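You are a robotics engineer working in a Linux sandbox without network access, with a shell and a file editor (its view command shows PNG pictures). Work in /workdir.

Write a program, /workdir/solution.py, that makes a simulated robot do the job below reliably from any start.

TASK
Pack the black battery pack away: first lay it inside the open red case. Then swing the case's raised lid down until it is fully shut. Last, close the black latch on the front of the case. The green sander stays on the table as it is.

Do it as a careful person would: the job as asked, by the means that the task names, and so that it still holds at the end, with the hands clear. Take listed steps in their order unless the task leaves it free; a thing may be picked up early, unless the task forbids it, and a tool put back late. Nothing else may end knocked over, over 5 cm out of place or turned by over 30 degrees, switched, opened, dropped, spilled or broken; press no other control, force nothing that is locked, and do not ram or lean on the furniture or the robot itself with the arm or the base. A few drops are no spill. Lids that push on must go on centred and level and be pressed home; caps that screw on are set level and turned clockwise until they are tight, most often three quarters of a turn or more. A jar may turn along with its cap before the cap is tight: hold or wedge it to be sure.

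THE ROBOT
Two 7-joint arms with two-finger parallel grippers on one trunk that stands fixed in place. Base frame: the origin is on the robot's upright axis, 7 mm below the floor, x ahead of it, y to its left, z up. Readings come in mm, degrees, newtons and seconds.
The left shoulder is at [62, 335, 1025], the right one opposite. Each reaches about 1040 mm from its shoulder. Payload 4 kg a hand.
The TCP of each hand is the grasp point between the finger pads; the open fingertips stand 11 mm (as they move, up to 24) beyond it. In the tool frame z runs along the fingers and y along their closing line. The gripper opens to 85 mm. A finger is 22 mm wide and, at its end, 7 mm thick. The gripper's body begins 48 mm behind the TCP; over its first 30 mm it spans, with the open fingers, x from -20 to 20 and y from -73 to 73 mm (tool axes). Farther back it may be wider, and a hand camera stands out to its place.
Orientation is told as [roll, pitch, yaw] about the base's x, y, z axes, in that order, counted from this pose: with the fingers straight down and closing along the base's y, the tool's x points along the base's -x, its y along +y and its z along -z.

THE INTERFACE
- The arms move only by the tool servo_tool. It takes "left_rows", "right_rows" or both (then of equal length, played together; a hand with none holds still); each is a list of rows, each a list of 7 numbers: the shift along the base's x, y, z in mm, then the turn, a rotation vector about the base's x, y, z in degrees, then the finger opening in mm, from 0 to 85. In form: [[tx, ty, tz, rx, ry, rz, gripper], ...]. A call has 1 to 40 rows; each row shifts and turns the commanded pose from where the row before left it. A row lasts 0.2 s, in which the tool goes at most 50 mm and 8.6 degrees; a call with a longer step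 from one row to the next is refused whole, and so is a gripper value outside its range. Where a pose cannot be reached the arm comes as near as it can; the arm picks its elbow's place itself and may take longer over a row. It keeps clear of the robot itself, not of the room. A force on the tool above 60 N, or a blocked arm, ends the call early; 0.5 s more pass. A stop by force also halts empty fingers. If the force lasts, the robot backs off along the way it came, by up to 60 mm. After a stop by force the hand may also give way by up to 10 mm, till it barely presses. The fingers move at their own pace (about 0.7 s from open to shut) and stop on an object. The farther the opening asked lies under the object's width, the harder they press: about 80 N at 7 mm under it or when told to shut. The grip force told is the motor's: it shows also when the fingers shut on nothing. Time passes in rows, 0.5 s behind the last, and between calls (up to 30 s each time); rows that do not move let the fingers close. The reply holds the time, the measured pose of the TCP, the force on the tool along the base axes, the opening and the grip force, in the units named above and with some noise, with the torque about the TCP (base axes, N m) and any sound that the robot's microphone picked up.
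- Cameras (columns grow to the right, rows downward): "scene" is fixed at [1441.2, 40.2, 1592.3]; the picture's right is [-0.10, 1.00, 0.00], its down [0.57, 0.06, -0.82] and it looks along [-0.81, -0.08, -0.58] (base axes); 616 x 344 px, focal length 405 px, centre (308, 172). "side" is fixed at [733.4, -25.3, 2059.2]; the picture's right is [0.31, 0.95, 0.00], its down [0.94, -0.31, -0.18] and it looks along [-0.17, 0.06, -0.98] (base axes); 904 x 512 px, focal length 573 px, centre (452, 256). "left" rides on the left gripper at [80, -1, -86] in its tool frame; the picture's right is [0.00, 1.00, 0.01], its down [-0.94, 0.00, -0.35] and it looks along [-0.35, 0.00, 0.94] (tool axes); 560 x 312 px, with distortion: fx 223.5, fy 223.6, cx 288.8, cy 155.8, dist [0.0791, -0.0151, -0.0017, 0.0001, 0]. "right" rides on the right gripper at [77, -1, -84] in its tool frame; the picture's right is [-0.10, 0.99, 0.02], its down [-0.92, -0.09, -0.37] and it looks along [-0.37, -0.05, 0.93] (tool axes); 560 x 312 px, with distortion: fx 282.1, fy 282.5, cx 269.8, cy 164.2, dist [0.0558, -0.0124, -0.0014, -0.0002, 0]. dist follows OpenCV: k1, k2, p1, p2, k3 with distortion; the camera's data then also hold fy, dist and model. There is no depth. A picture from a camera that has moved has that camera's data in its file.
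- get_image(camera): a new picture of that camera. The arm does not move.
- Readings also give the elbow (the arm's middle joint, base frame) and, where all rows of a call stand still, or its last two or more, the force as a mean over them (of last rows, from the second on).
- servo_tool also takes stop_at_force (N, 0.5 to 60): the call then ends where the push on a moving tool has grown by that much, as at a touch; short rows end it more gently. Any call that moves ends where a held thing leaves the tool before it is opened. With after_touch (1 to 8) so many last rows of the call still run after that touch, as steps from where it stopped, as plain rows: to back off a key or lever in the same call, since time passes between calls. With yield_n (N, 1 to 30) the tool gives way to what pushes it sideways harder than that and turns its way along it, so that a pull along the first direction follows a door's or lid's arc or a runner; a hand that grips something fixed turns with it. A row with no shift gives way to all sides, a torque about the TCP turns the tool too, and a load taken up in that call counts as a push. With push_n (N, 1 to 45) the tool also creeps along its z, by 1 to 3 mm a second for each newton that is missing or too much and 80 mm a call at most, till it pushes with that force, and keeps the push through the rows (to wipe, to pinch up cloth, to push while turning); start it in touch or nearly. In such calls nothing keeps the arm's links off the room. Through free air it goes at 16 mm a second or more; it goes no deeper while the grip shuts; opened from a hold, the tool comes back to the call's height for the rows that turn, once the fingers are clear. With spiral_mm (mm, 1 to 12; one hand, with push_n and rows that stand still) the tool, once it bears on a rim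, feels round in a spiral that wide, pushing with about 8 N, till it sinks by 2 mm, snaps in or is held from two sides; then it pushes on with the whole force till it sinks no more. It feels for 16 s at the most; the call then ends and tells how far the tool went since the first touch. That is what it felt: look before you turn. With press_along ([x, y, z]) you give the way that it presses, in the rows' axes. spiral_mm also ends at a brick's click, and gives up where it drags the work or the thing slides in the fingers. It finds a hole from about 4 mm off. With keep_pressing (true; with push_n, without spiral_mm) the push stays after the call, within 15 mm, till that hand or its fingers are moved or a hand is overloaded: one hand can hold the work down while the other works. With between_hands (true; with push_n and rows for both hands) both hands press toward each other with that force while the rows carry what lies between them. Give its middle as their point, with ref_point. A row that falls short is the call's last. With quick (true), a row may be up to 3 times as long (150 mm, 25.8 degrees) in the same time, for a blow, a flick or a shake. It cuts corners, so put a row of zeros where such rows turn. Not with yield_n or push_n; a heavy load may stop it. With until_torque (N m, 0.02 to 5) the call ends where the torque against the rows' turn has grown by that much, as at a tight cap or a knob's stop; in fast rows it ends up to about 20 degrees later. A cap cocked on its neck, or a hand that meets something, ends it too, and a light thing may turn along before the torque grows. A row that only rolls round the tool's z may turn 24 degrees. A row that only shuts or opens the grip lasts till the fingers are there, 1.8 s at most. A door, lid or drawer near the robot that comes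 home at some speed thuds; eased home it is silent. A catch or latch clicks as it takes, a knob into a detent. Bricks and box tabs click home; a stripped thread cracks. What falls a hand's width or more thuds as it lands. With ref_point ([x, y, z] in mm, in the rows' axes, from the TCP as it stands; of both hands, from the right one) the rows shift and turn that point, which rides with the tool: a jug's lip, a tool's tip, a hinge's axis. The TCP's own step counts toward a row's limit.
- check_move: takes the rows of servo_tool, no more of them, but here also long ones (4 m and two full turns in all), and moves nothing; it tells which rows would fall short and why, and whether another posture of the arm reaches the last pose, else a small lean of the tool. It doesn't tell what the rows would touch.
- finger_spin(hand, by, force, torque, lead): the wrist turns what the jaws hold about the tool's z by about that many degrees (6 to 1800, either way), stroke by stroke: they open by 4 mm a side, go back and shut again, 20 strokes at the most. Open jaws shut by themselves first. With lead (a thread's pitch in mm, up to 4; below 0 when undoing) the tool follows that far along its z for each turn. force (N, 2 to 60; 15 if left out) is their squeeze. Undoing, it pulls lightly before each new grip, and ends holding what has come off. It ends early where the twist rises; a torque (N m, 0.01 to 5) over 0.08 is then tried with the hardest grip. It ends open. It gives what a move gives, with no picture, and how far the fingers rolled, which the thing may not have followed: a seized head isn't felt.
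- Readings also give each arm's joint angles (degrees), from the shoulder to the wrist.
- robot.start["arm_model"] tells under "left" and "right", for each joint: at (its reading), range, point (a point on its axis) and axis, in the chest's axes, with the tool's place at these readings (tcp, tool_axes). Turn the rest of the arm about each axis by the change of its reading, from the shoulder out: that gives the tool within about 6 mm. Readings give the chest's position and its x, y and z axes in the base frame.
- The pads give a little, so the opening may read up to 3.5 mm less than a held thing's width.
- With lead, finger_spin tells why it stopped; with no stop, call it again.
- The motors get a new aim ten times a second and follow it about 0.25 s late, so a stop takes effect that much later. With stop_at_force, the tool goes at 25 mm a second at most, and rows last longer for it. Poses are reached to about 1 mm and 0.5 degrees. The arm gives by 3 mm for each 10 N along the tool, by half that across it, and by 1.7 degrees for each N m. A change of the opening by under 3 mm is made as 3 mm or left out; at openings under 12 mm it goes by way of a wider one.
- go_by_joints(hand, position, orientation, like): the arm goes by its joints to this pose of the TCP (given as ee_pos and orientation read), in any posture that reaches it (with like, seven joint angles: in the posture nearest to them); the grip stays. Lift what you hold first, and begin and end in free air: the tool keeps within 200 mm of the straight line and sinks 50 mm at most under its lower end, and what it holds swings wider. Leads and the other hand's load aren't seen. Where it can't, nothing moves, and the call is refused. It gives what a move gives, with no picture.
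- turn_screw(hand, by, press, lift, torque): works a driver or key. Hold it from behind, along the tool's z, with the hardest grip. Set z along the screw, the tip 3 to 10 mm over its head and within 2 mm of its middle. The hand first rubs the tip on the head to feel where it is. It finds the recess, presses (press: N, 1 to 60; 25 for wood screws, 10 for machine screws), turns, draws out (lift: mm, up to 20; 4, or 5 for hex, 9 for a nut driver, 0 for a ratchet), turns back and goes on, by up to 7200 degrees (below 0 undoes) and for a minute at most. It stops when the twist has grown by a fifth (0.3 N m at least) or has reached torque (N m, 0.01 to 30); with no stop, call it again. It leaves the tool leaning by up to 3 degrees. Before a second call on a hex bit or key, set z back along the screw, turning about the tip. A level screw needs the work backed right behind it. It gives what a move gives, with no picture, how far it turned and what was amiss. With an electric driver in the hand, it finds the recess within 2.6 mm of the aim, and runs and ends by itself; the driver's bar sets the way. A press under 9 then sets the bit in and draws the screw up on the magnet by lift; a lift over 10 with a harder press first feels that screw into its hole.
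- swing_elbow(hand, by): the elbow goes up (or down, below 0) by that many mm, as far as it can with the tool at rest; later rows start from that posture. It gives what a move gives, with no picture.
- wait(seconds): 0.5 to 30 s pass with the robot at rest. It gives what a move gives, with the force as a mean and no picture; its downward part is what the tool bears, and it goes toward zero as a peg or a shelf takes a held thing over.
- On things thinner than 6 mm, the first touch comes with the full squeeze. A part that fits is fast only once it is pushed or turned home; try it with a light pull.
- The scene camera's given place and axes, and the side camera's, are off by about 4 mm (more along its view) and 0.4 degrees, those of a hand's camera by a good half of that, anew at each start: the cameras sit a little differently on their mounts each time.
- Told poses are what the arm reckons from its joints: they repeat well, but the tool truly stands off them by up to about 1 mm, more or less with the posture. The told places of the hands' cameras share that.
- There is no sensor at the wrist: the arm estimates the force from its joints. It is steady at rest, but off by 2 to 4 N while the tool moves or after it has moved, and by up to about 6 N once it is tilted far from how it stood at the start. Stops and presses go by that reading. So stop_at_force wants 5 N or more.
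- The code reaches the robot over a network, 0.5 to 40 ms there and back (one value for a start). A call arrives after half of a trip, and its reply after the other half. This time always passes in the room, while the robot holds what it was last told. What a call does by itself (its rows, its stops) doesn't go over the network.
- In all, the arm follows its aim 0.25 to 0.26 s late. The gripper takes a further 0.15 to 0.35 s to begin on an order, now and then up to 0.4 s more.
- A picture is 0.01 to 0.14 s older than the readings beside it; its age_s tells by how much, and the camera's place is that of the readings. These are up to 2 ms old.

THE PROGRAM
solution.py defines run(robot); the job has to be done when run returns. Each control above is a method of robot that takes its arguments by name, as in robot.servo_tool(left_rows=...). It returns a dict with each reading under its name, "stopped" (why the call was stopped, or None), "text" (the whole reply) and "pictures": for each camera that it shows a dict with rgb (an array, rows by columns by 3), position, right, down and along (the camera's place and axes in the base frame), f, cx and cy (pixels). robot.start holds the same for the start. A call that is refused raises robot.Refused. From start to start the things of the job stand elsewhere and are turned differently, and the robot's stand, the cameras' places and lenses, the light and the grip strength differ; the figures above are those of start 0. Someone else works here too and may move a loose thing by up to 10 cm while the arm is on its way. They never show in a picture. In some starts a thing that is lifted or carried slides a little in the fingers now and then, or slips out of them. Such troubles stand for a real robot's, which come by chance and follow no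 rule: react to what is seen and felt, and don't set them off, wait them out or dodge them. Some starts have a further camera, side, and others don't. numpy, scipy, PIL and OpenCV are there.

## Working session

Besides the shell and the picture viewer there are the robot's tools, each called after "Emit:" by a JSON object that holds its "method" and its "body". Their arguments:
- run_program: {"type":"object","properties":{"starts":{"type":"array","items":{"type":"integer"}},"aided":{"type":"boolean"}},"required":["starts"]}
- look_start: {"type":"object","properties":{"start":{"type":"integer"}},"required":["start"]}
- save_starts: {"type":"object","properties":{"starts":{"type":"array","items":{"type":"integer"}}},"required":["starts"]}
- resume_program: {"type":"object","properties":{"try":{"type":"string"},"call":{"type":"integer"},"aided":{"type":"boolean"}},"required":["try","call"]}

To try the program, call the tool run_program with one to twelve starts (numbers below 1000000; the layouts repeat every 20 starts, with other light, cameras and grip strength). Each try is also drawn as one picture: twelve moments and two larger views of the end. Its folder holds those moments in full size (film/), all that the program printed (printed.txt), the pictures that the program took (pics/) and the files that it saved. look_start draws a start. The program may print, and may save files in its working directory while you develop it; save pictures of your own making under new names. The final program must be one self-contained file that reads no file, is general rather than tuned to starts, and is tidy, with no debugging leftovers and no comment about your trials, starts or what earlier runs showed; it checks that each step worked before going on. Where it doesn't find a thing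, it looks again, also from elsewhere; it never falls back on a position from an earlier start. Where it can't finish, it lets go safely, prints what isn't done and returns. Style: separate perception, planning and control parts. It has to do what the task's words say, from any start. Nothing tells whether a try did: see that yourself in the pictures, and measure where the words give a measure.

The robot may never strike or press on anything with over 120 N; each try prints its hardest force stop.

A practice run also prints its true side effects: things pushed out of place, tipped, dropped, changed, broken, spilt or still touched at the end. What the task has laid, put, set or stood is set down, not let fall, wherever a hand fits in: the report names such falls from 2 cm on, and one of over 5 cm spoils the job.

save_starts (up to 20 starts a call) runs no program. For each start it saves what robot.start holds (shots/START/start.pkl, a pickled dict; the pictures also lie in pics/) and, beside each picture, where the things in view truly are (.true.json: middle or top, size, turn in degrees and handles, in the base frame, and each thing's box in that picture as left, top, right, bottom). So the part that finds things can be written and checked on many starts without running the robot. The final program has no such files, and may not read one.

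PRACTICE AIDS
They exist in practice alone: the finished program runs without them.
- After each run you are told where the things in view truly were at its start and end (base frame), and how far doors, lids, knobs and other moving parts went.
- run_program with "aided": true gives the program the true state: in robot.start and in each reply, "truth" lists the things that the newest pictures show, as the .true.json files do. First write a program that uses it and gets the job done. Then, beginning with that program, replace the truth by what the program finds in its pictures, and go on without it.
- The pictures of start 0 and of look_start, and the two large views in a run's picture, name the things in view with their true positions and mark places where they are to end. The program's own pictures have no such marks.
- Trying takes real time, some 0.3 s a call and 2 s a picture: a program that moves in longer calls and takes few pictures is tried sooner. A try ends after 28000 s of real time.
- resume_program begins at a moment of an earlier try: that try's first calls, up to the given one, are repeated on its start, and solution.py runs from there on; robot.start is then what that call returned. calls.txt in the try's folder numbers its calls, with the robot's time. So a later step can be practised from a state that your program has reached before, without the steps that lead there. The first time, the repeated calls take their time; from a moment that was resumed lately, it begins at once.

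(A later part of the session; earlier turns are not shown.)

View /workdir/dev/ov_scene.png

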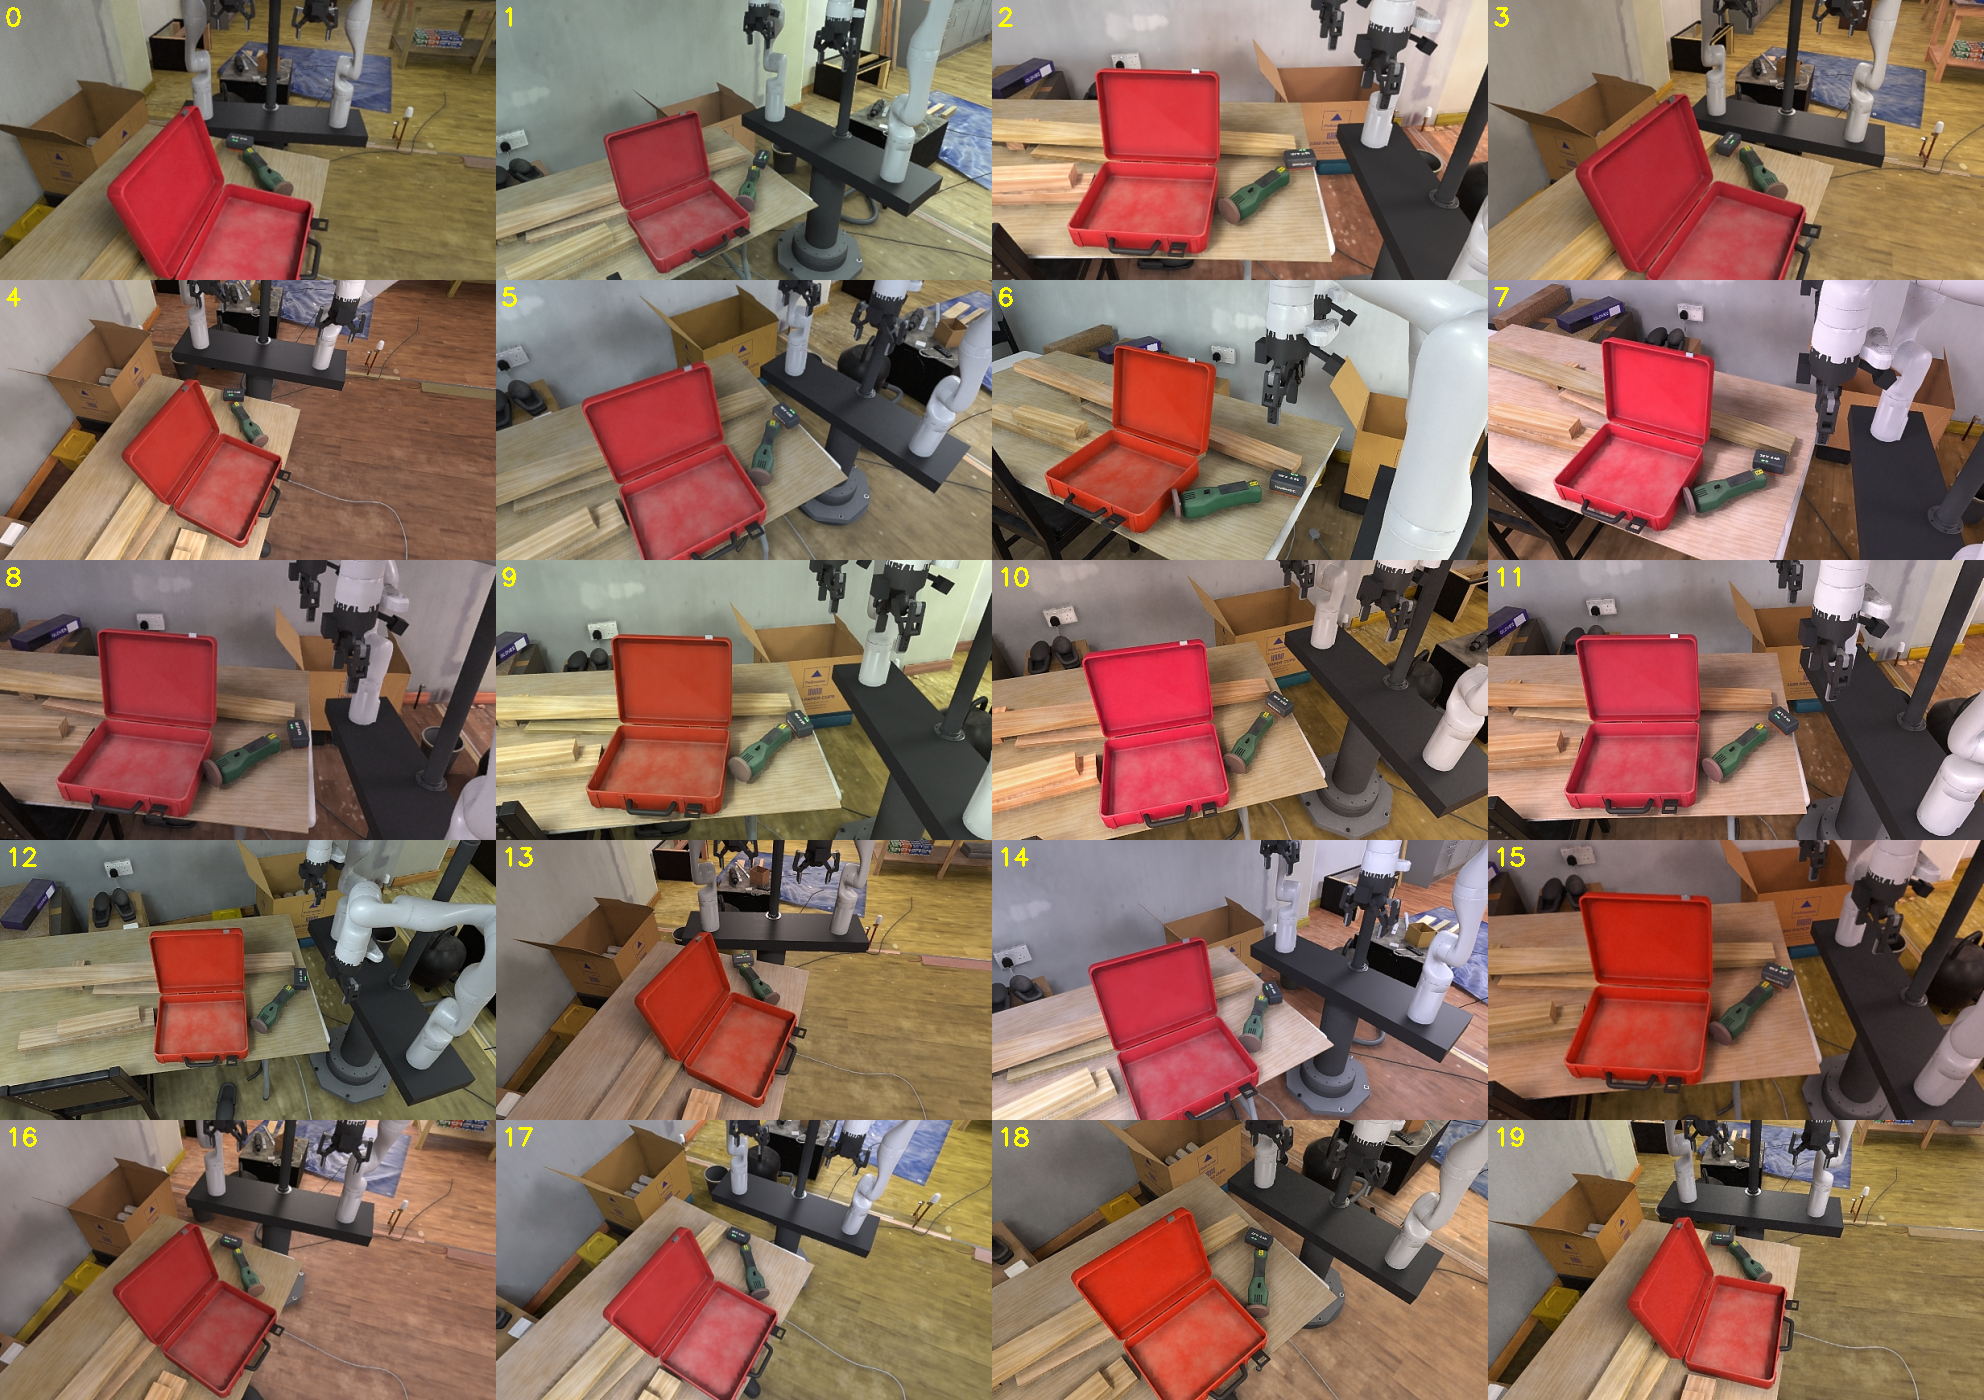

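View /workdir/dev/ov_side.png

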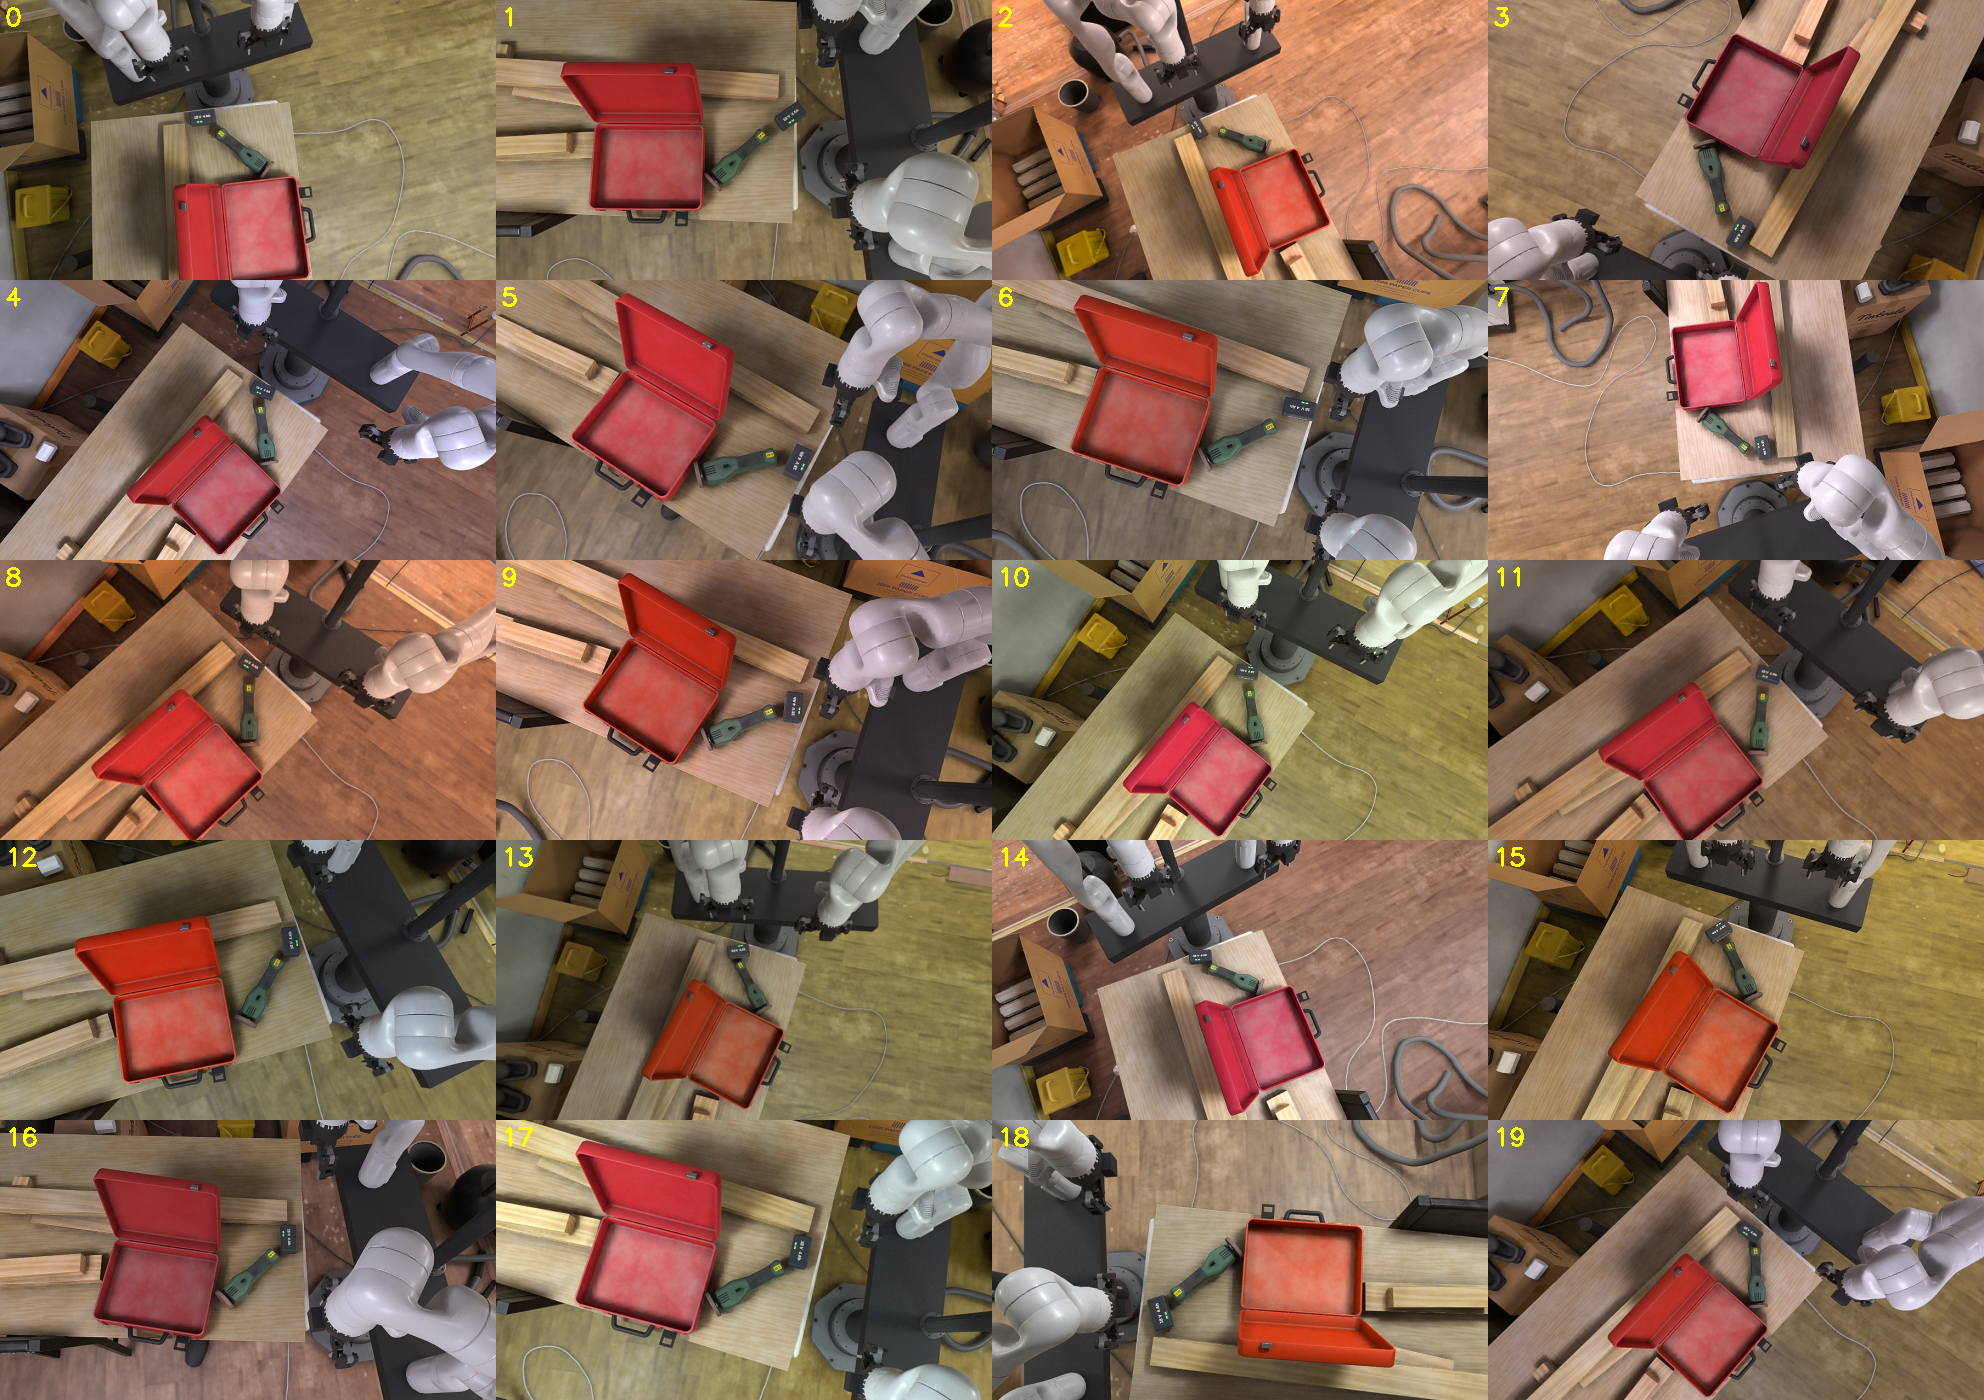

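View /workdir/dev/ov_right.png

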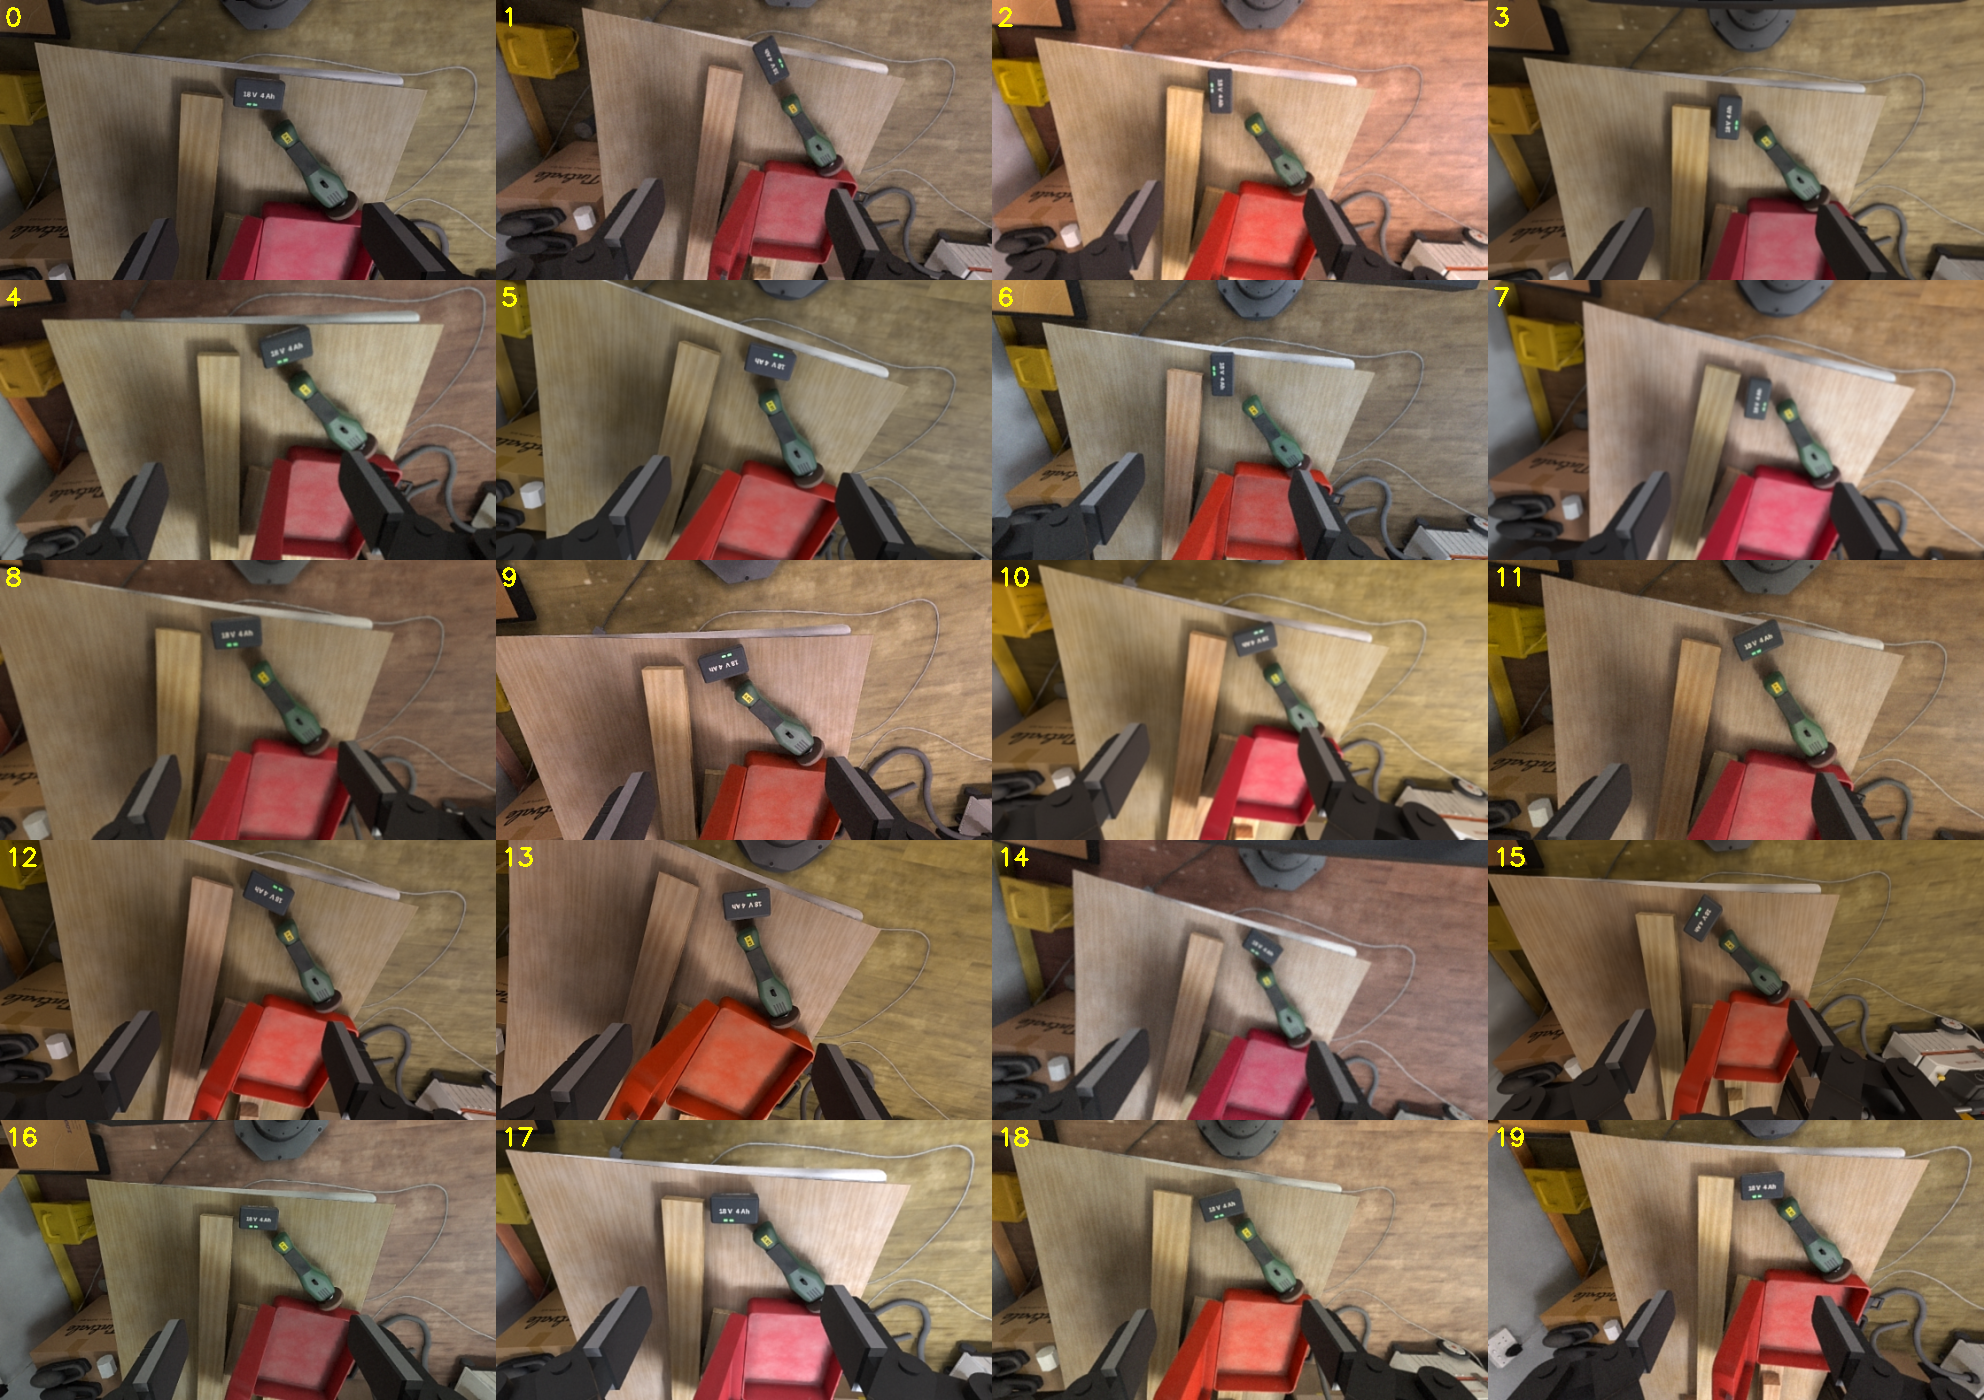

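```bash
cd /workdir && cat > dev/common.py <<'E'
import pickle,json,numpy as np,cv2,sys,os
def load(i):
    s=pickle.load(open(f'/workdir/shots/{i}/start.pkl','rb'))
    th={}
    for c in s['pictures']:
        for t in json.load(open(f'/workdir/shots/{i}/pics/000_{c}.true.json'))['things']:
            t.pop('box',None); th[t['name']]=t
    return s,th
E
cat > dev/geo.py <<'E'
from common import *
np.set_printoptions(precision=3,suppress=True,linewidth=200)
for i in range(20):
    s,th=load(i)
    c=th['red router bit case'];l=th['router bit case lid'];k=th['router bit case latch'];b=th['battery pack']
    top=np.array(c['top']); 
    v=top[:2]-np.array(l['pivot'])[:2]; v/=np.linalg.norm(v)
    u=np.array([v[1],-v[0]])
    R=np.array([[u[0],u[1],0],[v[0],v[1],0],[0,0,1]])
    o=np.array([top[0],top[1],b['foot_top_z'][0]])
    sc=c['size'][0]/320
    f=lambda p:np.round(R@(np.array(p)-o)/sc,1)
    print(i,round(sc,3),round(c['size'][1]/sc,1),round(np.degrees(np.arctan2(u[1],u[0])),1),round((o[2]-7)/sc),f(top),f(l['pivot']),f(l['centre']),f(l['handles'][0]),f(k['pivot']),f(k['handles'][0]),np.round(np.array(b['size'])/sc,1),f(b['centre']))
E
cd dev && python3 geo.py
```

```text
0 1.041 240.2 -11.5 750 [0.  0.  5.8] [  -0.  -140.2   66.3] [  -0.6 -209.9  193.2] [   0.  -227.5  332.5] [-114.2  147.4   44.2] [-114.3  186.6   50. ] [99.9 55.7 48. ] [-445.  -184.4   24. ]
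1 0.931 240.5 -4.8 745 [0.  0.  6.4] [  -0.  -140.1   66.6] [  -0.5 -210.2  193.3] [  -0.2 -227.4  332.9] [-114.8  146.5   44. ] [-114.9  186.4   50.5] [99.9 55.8 48.3] [-469.8 -178.8   24.7]
2 1.034 239.8 -7.6 742 [0.  0.  5.8] [   0.  -139.5   65.7] [   0.4 -208.7  193.4] [   0.9 -227.1  332.6] [-116.   146.5   44.5] [-116.3  185.4   50.3] [99.6 56.1 48.3] [-437.  -241.4   24.2]
3 1.062 240.0 -3.5 736 [0.  0.  5.6] [   0.  -139.6   65.9] [   0.5 -209.3  192.9] [   0.6 -227.2  332.2] [-116.4  146.6   44.2] [-116.9  186.2   49.9] [99.8 56.5 48. ] [-416.5 -206.4   23.5]
4 0.969 239.5 -11.1 736 [0.  0.  5.2] [   0.  -139.9   65. ] [  -0.1 -209.3  192. ] [   0.2 -227.1  332.4] [-115.   146.9   43.4] [-115.2  185.7   49.5] [100.1  55.7  47.5] [-420.2 -207.3   23.7]
5 1.059 239.8 -13.7 742 [0.  0.  6.6] [   0.  -139.9   66.1] [  -0.7 -209.   192.6] [  -0.1 -227.3  332.3] [-114.4  147.    44.4] [-114.4  186.9   50. ] [100.1  55.7  48.1] [-446.6 -168.8   24.5]
6 1.056 239.5 -0.4 743 [0.  0.  5.7] [   0.  -140.1   66.3] [   0.5 -209.2  193.1] [   0.6 -227.2  332.3] [-116.5  146.    44.5] [-115.8  185.7   50.2] [100.4  55.9  48.3] [-444.6 -199.9   23.7]
7 0.975 240.0 -10.1 733 [0.  0.  6.2] [   0.  -140.6   65.6] [  -0.3 -209.4  192.8] [  -0.2 -227.1  332.3] [-114.7  147.3   44.1] [-114.5  186.9   49.2] [99.5 56.4 48.2] [-380.8 -184.4   23.6]
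8 1.034 239.8 -13.2 744 [0.  0.  6.8] [  -0.  -140.    66.7] [  -0.8 -208.7  193.4] [   0.3 -226.3  332.6] [-115.7  146.7   44.5] [-115.1  186.5   50.3] [99.6 56.1 48.3] [-436.9 -216.4   24.2]
9 0.953 240.3 -12.1 752 [0.  0.  5.2] [   0.  -140.5   66.1] [  -0.1 -210.3  193. ] [   0.3 -227.4  332.6] [-115.1  147.1   44.1] [-116.   186.6   49.3] [99.7 55.6 48.3] [-403.6 -230.    24.1]
10 0.953 240.3 -10.8 746 [0.  0.  6.3] [   0.  -139.9   66.1] [  -0.6 -209.5  193. ] [  -0.4 -227.6  332.6] [-115.6  146.7   44.1] [-115.6  186.2   50.4] [99.7 55.6 48.3] [-434.4 -208.9   24.1]
11 0.934 240.8 -8.8 753 [0.  0.  5.4] [   0.  -139.7   65.3] [  -1.1 -209.2  192.6] [  -0.6 -226.4  332.8] [-115.   147.9   43.9] [-114.7  188.    49.2] [100.6  55.7  48.2] [-463.  -177.9   23.5]
12 0.953 240.3 -14.2 753 [0.  0.  5.2] [   0.  -140.7   66.1] [   0.3 -209.9  193. ] [   0.3 -227.2  332.6] [-116.1  145.9   44.1] [-115.4  186.1   49.3] [99.7 55.6 48.3] [-432.8 -222.4   24.1]
13 0.959 239.7 -22.8 738 [0.  0.  6.3] [  -0.  -140.2   65.7] [  -0.4 -209.3  192.8] [   0.3 -227.1  332.5] [-114.5  146.4   43.8] [-114.2  186.1   50. ] [100.1  56.3  47.9] [-405.2 -198.2   24. ]
14 0.969 240.5 -12.8 753 [0.  0.  6.2] [   0.  -139.7   66.1] [  -0.  -209.6  193. ] [  -0.1 -227.6  332.4] [-116.   147.2   44.4] [-116.4  186.3   49.5] [100.1  55.7  48.5] [-442.3 -187.3   23.7]
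15 1.031 239.5 -13.3 750 [0.  0.  5.8] [   0.  -139.5   65.9] [   0.5 -209.1  193. ] [   0.5 -226.   332.6] [-116.3  146.9   43.6] [-115.6  186.    50.4] [99.9 56.2 47.5] [-385.4 -254.2   24.2]
16 0.928 240.3 -15.2 748 [0.  0.  5.4] [   0.  -139.6   65.7] [   0.1 -209.9  192.9] [   0.2 -226.6  332.9] [-115.9  147.1   44.2] [-115.4  186.3   49.6] [100.2  56.   48.5] [-403.2 -245.9   23.7]
17 1.062 240.0 -3.5 744 [0.  0.  5.6] [   0.  -140.5   65.9] [  -0.6 -209.4  192.9] [  -0.4 -227.3  333.2] [-115.4  146.7   44.2] [-115.   186.3   49.9] [99.8 56.5 48. ] [-429.1 -185.3   24.5]
18 1.025 240.0 -8.9 734 [0.  0.  5.9] [  -0.  -139.2   65.4] [   0.1 -209.3  192.2] [   0.9 -227.   331.7] [-115.7  146.8   43.9] [-115.   186.5   49.8] [99.5 55.6 47.8] [-420.6 -171.3   23.4]
19 0.975 240.0 -2.5 734 [0.  0.  6.2] [   0.  -139.6   65.6] [  -1.1 -208.5  192.8] [  -0.3 -225.9  332.3] [-115.3  147.9   44.1] [-115.   186.9   50.3] [99.5 56.4 48.2] [-418.4 -174.5   23.6]
```

```bash
cd /workdir && cat > dev/base.py <<'E'
import numpy as np, pickle, time
from scipy.spatial.transform import Rotation as Rot
R0=np.diag([-1.,1.,-1.])
UP=np.array([0,0,1.])
def unit(v):
    v=np.asarray(v,float); return v/np.linalg.norm(v)
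def rot(axis,deg): return Rot.from_rotvec(unit(axis)*np.radians(deg)).as_matrix()
def frame(z,x):
    z=unit(z); x=unit(np.asarray(x,float)-np.dot(x,z)*z); return np.column_stack([x,np.cross(z,x),z])
def leaning(az,tilt):
    h=np.array([np.cos(np.radians(az)),np.sin(np.radians(az)),0]); t=np.radians(tilt)
    return frame(h*np.sin(t)-UP*np.cos(t),h*np.cos(t)+UP*np.sin(t))
class Rig:
    def __init__(s,robot):
        s.robot=robot; s.last=robot.start; s.grip={h:min(85,s.last[h+'_finger_gap']) for h in('left','right')}; s.shots=[]
    def pose(s,h):
        return np.array(s.last[h+'_ee_pos'],float),Rot.from_euler('xyz',s.last[h+'_orientation'],degrees=True).as_matrix()@R0
    def rows(s,h,way,mm=40,deg=8):
        p,R=s.pose(h); rows=[]
        for q,Q in way:
            Q=R if Q is None else Q; q=p if q is None else np.asarray(q,float)
            w=Rot.from_matrix(Q@R.T).as_rotvec(degrees=True)
            n=max(1,int(np.ceil(max(np.linalg.norm(q-p)/mm,np.linalg.norm(w)/deg))))
            rows+=[[*map(float,(q-p)/n),*map(float,w/n),float(s.grip[h])]]*n
            p,R=q,Q
        return rows
    def go(s,h,way,mm=40,deg=8,tag='',**kw):
        rows=s.rows(h,way,mm,deg)
        for i in range(0,len(rows),40):
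            s.last=s.robot.servo_tool(**{h+'_rows':rows[i:i+40]},**kw)
            if s.last['stopped']: break
        p,R=s.pose(h)
        q=way[-1][0]
        print(tag,h,'t',s.last['time'],'at',p,'err',None if q is None else np.round(p-q,1),'F',s.last[h+'_wrist_force'],'gap',s.last[h+'_finger_gap'],'J',s.last[h+'_joint angles'],'stop',s.last['stopped'],{k:v for k,v in s.last.items() if 'sound' in k})
        return s.last
    def fingers(s,h,g):
        s.grip[h]=g; s.last=s.robot.servo_tool(**{h+'_rows':[[0,0,0,0,0,0,g]]})
    def look(s,c):
        r=s.robot.get_image(camera=c); s.truth=r.get('truth')
        return r['pictures'][c]
def things(r): return {t['name']:t for t in r['truth']}
def case_truth(th):
    c=th['red router bit case'];l=th['router bit case lid']
    top=np.array(c['top']); sc=c['size'][0]/320
    v=unit(np.r_[top[:2]-np.array(l['pivot'])[:2],0]); u=np.cross(v,UP)
    o=np.array([top[0],top[1],l['pivot'][2]-66*sc])
    return o,u,v,sc
E
cat > dev/exp1.py <<'E'
def run(robot):
    g=Rig(robot); th=things(robot.start); o,u,v,sc=case_truth(th)
    P=lambda a,b,c:o+sc*(a*u+b*v+c*UP)
    yaw=np.degrees(np.arctan2(u[1],u[0]))
    p,R=g.pose('left')
    r=g.go('left',[([450,200,1200],rot(UP,80)@R0),([520,200,1180],leaning(-20,0))])
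    print(r.keys(), list(r['pictures']))
    print(r['text'])
    g.go('left',[(P(-190,50,320),leaning(-20,50))]); g.look('left')
    g.go('left',[(P(-130,170,200),leaning(-20,30))]); g.look('left')
    g.go('left',[(P(-115,215,110),leaning(yaw-90,35))]); g.look('left'); g.look('scene')
    g.go('left',[(P(-115,250,120),leaning(yaw-90,35)),(P(-200,190,110),leaning(yaw,60))]); g.look('left')
    rows=g.rows('left',[(P(200,0,40),leaning(-20,10))],mm=1000,deg=1000)
    r=robot.check_move(left_rows=rows); print(r)
    g.go('left',[(P(-250,300,300),leaning(-40,60))]); g.look('left')
    # lid
    hinge=P(0,-140,66)
    def L(a,uu,d,n):
        a=np.radians(a); return hinge+uu*sc*u+d*sc*(v*np.cos(a)+UP*np.sin(a))+n*(UP*np.cos(a)-v*np.sin(a))
    g.fingers('right',0)
    g.go('right',[([420,-250,1250],rot(UP,-90)@R0),([480,-330,1230],leaning(10,20))])
    def T(a):
        a=np.radians(a); n=UP*np.cos(a)-v*np.sin(a)
        return frame(u*0.75-n*0.5-UP*0.25+v*0.2,UP)
    g.go('right',[(L(105,-250,230,44*sc+80),T(105))]); g.look('right')
    g.go('right',[(L(105,-130,230,44*sc+45),T(105))]); g.look('right'); g.look('side')
    a0=105
    for a in (95,85,75,60,45,30):
        g.go('right',[(L(x,-130,230,44*sc+22),T(x)) for x in np.linspace(a0,a,6)],mm=8,tag=f'push {a}')
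        g.go('right',[(L(a,-130,230,44*sc+40),T(a))])
        robot.wait(seconds=2)
        g.look('scene'); print([ (t['name'],t.get('now'),t.get('pivot')) for t in g.truth])
        a0=a
        if things({'truth':g.truth})['router bit case lid']['now']<5: break
E
cat dev/base.py dev/exp1.py > solution.py
```

```text
(no output)
```

Emit:
{"method": "run_program", "body": {"starts": [2], "aided": true}}

```text
start 2: the program ran to its end; ended at 54 s after 36 calls; force stops 0; side effects: none; picture: runs/002_start2/film.png
truly, at the start (base frame, mm): battery pack middle [387.0, -159.0, 800.0], turned 3.0 degrees; red router bit case top [868.0, 29.0, 781.0], turned 173.0 degrees; router bit case lid middle [840.0, -185.0, 975.0], turned to 105.0 degrees (shut 0.0, open 105.0); router bit case latch middle [771.0, 213.0, 824.0], turned to 80.0 degrees (shut 0.0, open 80.0)
truly, at the end (base frame, mm): battery pack middle [387.0, -159.0, 800.0], turned 3.0 degrees; red router bit case top [868.0, 29.0, 781.0], turned 173.0 degrees; router bit case lid middle [867.0, 30.0, 879.0], turned to -0.0 degrees (shut 0.0, open 105.0); router bit case latch middle [771.0, 213.0, 824.0], turned to 80.0 degrees (shut 0.0, open 80.0); detail sander switch middle [571.0, 28.0, 843.0], turned to -0.0 degrees (shut 0.0, open 36.0); detail sander pad middle [637.0, 84.0, 819.0], turned to 0.0 degrees (shut 0.0, open 360.0); detail sander middle [540.0, -1.0, 806.0], turned -49.0 degrees; router bit case middle [871.0, 54.0, 809.0], turned 173.0 degrees
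truly, parts that move: router bit case lid turns from 0 (shut) to 105 (open) degrees: 105 at the start, -0 to 105 on the way, -0 at the end; router bit case latch turns from 0 (shut) to 80 (open) degrees: 80 at the start, 80 to 80 on the way, 80 at the end; detail sander switch turns from 0 (shut) to 36 (open) degrees: -0 at the start, -0 to -0 on the way, -0 at the end; detail sander pad turns from 0 (shut) to 360 (open) degrees: 0 at the start, 0 to 0 on the way, 0 at the end
0.  -0.7 -0.1] F [0.7, 2.8, -0.1] gap 0.0 J [18.1, 33.6, 35.8, 114.5, -125.8, 69.1, 137.8] stop None {}
[('battery pack', None, None), ('red router bit case', None, None), ('router bit case lid', 99.5, [849.0, -114.0, 844.0]), ('router bit case latch', 80.0, [769.0, 195.0, 821.0]), ('detail sander switch', -0.0, [572.0, 27.0, 837.0]), ('detail sander', None, None), ('detail sander pad', 0.0, [636.0, 83.0, 819.0]), ('router bit case', None, None), ('timber batten', None, None)]
push 85 right t 37.5 at [ 710.4 -142.9 1086.3] err [0.9 0.1 0.4] F [2.6, -0.3, -1.0] gap 0.0 J [26.7, 29.9, 35.0, 110.3, -124.6, 54.8, 132.2] stop None {}
 right t 38.3 at [ 706.9 -160.3 1087.6] err [-0.2  0.4  0.1] F [3.1, 2.7, -0.9] gap 0.0 J [24.9, 29.2, 35.5, 110.9, -122.5, 55.9, 131.2] stop None {}
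[('battery pack', None, None), ('red router bit case', None, None), ('router bit case lid', 85.2, [849.0, -114.0, 844.0]), ('router bit case latch', 80.0, [769.0, 195.0, 821.0]), ('detail sander switch', -0.0, [572.0, 27.0, 837.0]), ('detail sander', None, None), ('detail sander pad', 0.0, [636.0, 83.0, 819.0]), ('router bit case', None, None), ('timber batten', None, None)]
push 75 right t 43.9 at [ 715.4 -100.1 1089.8] err [ 0.2  0.3 -0.5] F [2.3, 0.6, 0.4] gap 0.0 J [32.7, 28.3, 33.9, 106.2, -122.2, 42.9, 125.8] stop None {}
 right t 44.6 at [ 712.5 -118.2 1094.9] err [-0.4 -0.5 -0. ] F [1.9, 1.2, -0.4] gap 0.0 J [30.2, 27.1, 33.9, 105.8, -116.8, 43.9, 122.5] stop None {}
[('battery pack', None, None), ('red router bit case', None, None), ('router bit case lid', 75.3, [849.0, -114.0, 844.0]), ('router bit case latch', 80.0, [769.0, 195.0, 821.0]), ('detail sander switch', -0.0, [572.0, 27.0, 837.0]), ('detail sander pad', 0.0, [636.0, 83.0, 819.0]), ('detail sander', None, None), ('router bit case', None, None), ('timber batten', None, None)]
push 60 right t 50.3 at [ 723.8  -36.7 1082.5] err [ 0.2  0.2 -0.3] F [1.8, 0.5, 0.6] gap 0.0 J [38.7, 29.2, 30.0, 97.7, -112.0, 26.5, 110.2] stop None {}
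 right t 51.0 at [ 721.   -52.  1092.1] err [-0.5  0.3  0.3] F [2.6, 1.6, -1.0] gap 0.0 J [36.7, 27.4, 29.2, 97.5, -104.9, 26.6, 104.7] stop None {}
[('battery pack', None, None), ('red router bit case', None, None), ('router bit case lid', -0.0, [849.0, -114.0, 844.0]), ('router bit case latch', 80.0, [769.0, 195.0, 821.0]), ('detail sander switch', -0.0, [572.0, 27.0, 837.0]), ('detail sander pad', 0.0, [636.0, 83.0, 819.0]), ('detail sander', None, None), ('router bit case', None, None)]
```

```bash
cd /workdir && ls runs/002_start2 runs/002_start2/pics | head -60; head -c 5500 runs/002_start2/printed.txt; tail -8 runs/002_start2/calls.txt | cut -c1-300
```

```text
runs/002_start2:
calls.txt
film
film.png
pics
printed.txt
solution.py

runs/002_start2/pics:
000_left.json
000_left.png
000_right.json
000_right.png
000_scene.json
000_scene.png
000_side.json
000_side.png
004_left.json
004_left.png
006_left.json
006_left.png
008_left.json
008_left.png
009_scene.json
009_scene.png
011_left.json
011_left.png
014_left.json
014_left.png
020_right.json
020_right.png
023_right.json
023_right.png
024_side.json
024_side.png
029_scene.json
029_scene.png
034_scene.json
034_scene.png
039_scene.json
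039_scene.png
044_scene.json
044_scene.png
 left t 5.0 at [ 520.3  200.1 1180.2] err [0.3 0.1 0.2] F [-0.3, 1.4, 1.7] gap 85.1 J [32.5, 25.8, 34.1, 51.2, -14.8, 106.5, 14.4] stop None {}
dict_keys(['stopped', 'text', 'time', 'left_ee_pos', 'left_orientation', 'left_wrist_force', 'left_torque', 'left_finger_gap', 'left_grasp_force', 'left_joint angles', 'left_elbow', 'right_ee_pos', 'right_orientation', 'right_wrist_force', 'right_torque', 'right_finger_gap', 'right_grasp_force', 'right_joint angles', 'right_elbow', "left joints allow a turn about the tool's z of", 'chest position', 'chest axes', 'truth', 'pictures']) []
time: 5.0
left_ee_pos: [520.3, 200.1, 1180.2]
left_orientation: [0.0, -0.1, 160.2]
left_wrist_force: [-0.3, 1.4, 1.7]
left_torque: [-0.33, -0.07, -0.05]
left_finger_gap: 85.1
left_grasp_force: 0.1
left_joint angles: [32.5, 25.8, 34.1, 51.2, -14.8, 106.5, 14.4]
left_elbow: [220.9, 235.0, 1402.0]
right_ee_pos: [353.5, -128.8, 1230.0]
right_orientation: [0.0, 0.0, 0.0]
right_wrist_force: [0.5, -0.2, 0.3]
right_torque: [-0.2, 0.05, -0.02]
right_finger_gap: 85.1
right_grasp_force: 0.0
right_joint angles: [29.8, 8.0, -5.6, 63.9, 0.8, 108.1, 144.9]
right_elbow: [112.9, -306.0, 1442.0]
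left joints allow a turn about the tool's z of: [170.0, -210.0]
chest position: [-0.1, 0.1, 1024.8]
chest axes: [[1.0, 0.0, 0.0], [0.0, 1.0, 0.0], [0.0, 0.0, 1.0]]
 left t 7.0 at [ 679.6  106.2 1106.3] err [-0.4  0.   0.6] F [1.3, 0.9, -2.5] gap 85.1 J [54.9, 22.4, 49.8, 95.5, -52.1, 26.1, 43.8] stop None {}
 left t 8.5 at [757.7 220.5 981.6] err [-0.2 -0.5 -0. ] F [1.7, 2.3, 0.6] gap 85.1 J [29.0, 43.3, 45.9, 72.8, -52.0, 53.2, 45.5] stop None {}
 left t 11.4 at [776.5 261.7 897.7] err [-2.9 -3.4  9.2] F [0.9, 1.0, 2.1] gap 85.1 J [-7.9, 78.7, 33.5, 2.3, -68.5, 102.9, 92.0] stop None {}
 left t 12.4 at [775.6 263.6 897.8] err [86.8 12.5  9.3] F [2.1, -1.0, 1.1] gap 85.1 J [-7.8, 78.3, 33.5, 3.4, -68.3, 102.8, 92.7] stop None {}
{'stopped': None, 'text': 'left hand would fall short: row 1 (row 1: joint 4 at its end (1 is at the shoulder); short by 393.0 mm and 71.0 degrees; no clear posture reaches the last pose from here)', 'left hand would fall short': 'row 1 (row 1: joint 4 at its end (1 is at the shoulder); short by 393.0 mm and 71.0 degrees; no clear posture reaches the last pose from here)', 'truth': [{'name': 'battery pack', 'centre': [387.0, -159.0, 800.0], 'size': [103.0, 58.0, 50.0], 'yaw': 3.0, 'tilt': 0, 'foot_top_z': [775.0, 825.0]}, {'name': 'red router bit case', 'top': [868.0, 29.0, 781.0], 'size': [331.0, 248.0], 'yaw': 173.0}, {'name': 'router bit case lid', 'centre': [840.0, -185.0, 975.0], 'handles': [[838.0, -204.0, 1119.0]], 'moves': 'turns', 'axis': [0.99, -0.13, 0.0], 'pivot': [849.0, -114.0, 843.0], 'now': 105.0, 'shut_open': [0.0, 105.0]}, {'name': 'router bit case latch', 'centre': [771.0, 213.0, 824.0], 'handles': [[774.0, 235.0, 827.0]], 'moves': 'turns', 'axis': [-0.99, 0.13, 0.0], 'pivot': [769.0, 195.0, 821.0], 'now': 80.0, 'shut_open': [0.0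, 80.0]}, {'name': 'detail sander pad', 'centre': [637.0, 84.0, 819.0], 'moves': 'turns', 'axis': [-0.75, -0.66, 0.0], 'pivot': [636.0, 83.0, 819.0], 'now': 0.0, 'shut_open': [0.0, 360.0]}, {'name': 'router bit case', 'centre': [871.0, 54.0, 809.0], 'size': [372.0, 339.0, 68.0], 'yaw': 173.0, 'tilt': 0, 'foot_top_z': [775.0, 843.0]}, {'name': 'detail sander switch', 'centre': [571.0, 28.0, 843.0], 'handles': [[570.0, 29.0, 847.0]], 'moves': 'turns', 'axis': [0.75, 0.66, 0.0], 'pivot': [572.0, 27.0, 837.0], 'now': -0.0, 'shut_open': [0.0, 36.0]}, {'name': 'detail sander', 'centre': [540.0, -1.0, 806.0], 'size': [75.0, 62.0, 236.0], 'yaw': -49.0, 'tilt': 90, 'foot_top_z': [775.0, 837.0]}], 'pictures': {}}
 left t 16.0 at [ 653.1  369.4 1084.5] err [ 0.6 -1.3 -0.5] F [2.0, 1.1, 0.9] gap 85.1 J [-3.3, 27.5, 37.1, 98.5, -83.3, 73.2, 115.3] stop None {}
 right t 22.8 at [ 479.6 -330.5 1231. ] err [-0.4 -0.5  1. ] F [0.7, 0.9, -0.6] gap 0.0 J [14.1, 1.1, 18.3, 74.9, -5.1, 84.7, 13.6] stop None {}
 right t 26.7 at [ 569.2 -262.5 1040.4] err [ 0.7 -0.8  0.1] F [2.7, 0.7, 0.1] gap 0.0 J [5.7, 35.6, 39.0, 138.8, -119.8, 96.5, 159.6] stop None {}
 right t 28.0 at [ 695.9 -243.5 1048.5] err [-0.1  1.  -0.9] F [1.0, 1.7, 1.1] gap 0.0 J [11.1, 40.2, 35.1, 117.1, -128.9, 82.7, 144.7] stop None {}
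push 95 right t 31.2 at [ 703.4 -184.  1074.2] err [-0.6  0.1  0.1] F [0.9, 0.6, -1.2] gap 0.0 J [20.9, 33.3, 35.3, 114.9, -128.9, 66.9, 139.0] stop None {}
 right t 31.9 at [ 701.7 -202.5 1072.4] err [ 0.  -0.7 -0.1] F [0.7, 2.8, -0.1] gap 0.0 J [18.1, 33.6, 35.8, 114.5, -125.8, 69.1, 137.8] stop None {}
[('battery pack', None, None), ('red router bit case', None, None), ('router bit case lid', 99.5, [849.0, -114.0, 844.0]), ('router bit case latch', 80.0, [769.0, 195.0, 821.0]), ('detail sander switch', -0.0, [572.0, 27.0, 837.0]), ('detail sander', None, None), ('detail sander pad', 0.0, [636.0, 83.0, 819.0]), ('router bit case', None, None), ('timber batten', None, None)]
push 85 right t 37.5 at [ 710.4 -142.9 1086.3] err [0.9 0.1 0.4] F [2.6, -0.3, -1.0] gap 0.0 J [26.7, 29.9, 35.0, 110.3, -124.6, 54.8, 132.2] stop None {}
 right t 38.3 at [ 706.9 -160.3 1087.6] err [-0.2  0.4  0.1] F [3.1, 2.7, -0.9] gap 0.0 J [24.9, 29.2, 35.5, 110.9, -122.5, 55.9, 131.2] stop None {}
[('battery pack', None, None), ('red router bit case', None, None), ('router bit case lid', 85.2, [849.0, -114.0, 844.0]), ('router bit case latch', 80.0, [769.0, 195.0, 821.0]), ('detail sander switch', -0.0, [572.0, 27.0, 837.0]), ('29 43.9 s servo_tool
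30 44.6 s servo_tool
31 47.1 s wait
32 47.1 s get_image
33 50.3 s servo_tool
34 51.0 s servo_tool
35 53.5 s wait
36 53.5 s get_image
```

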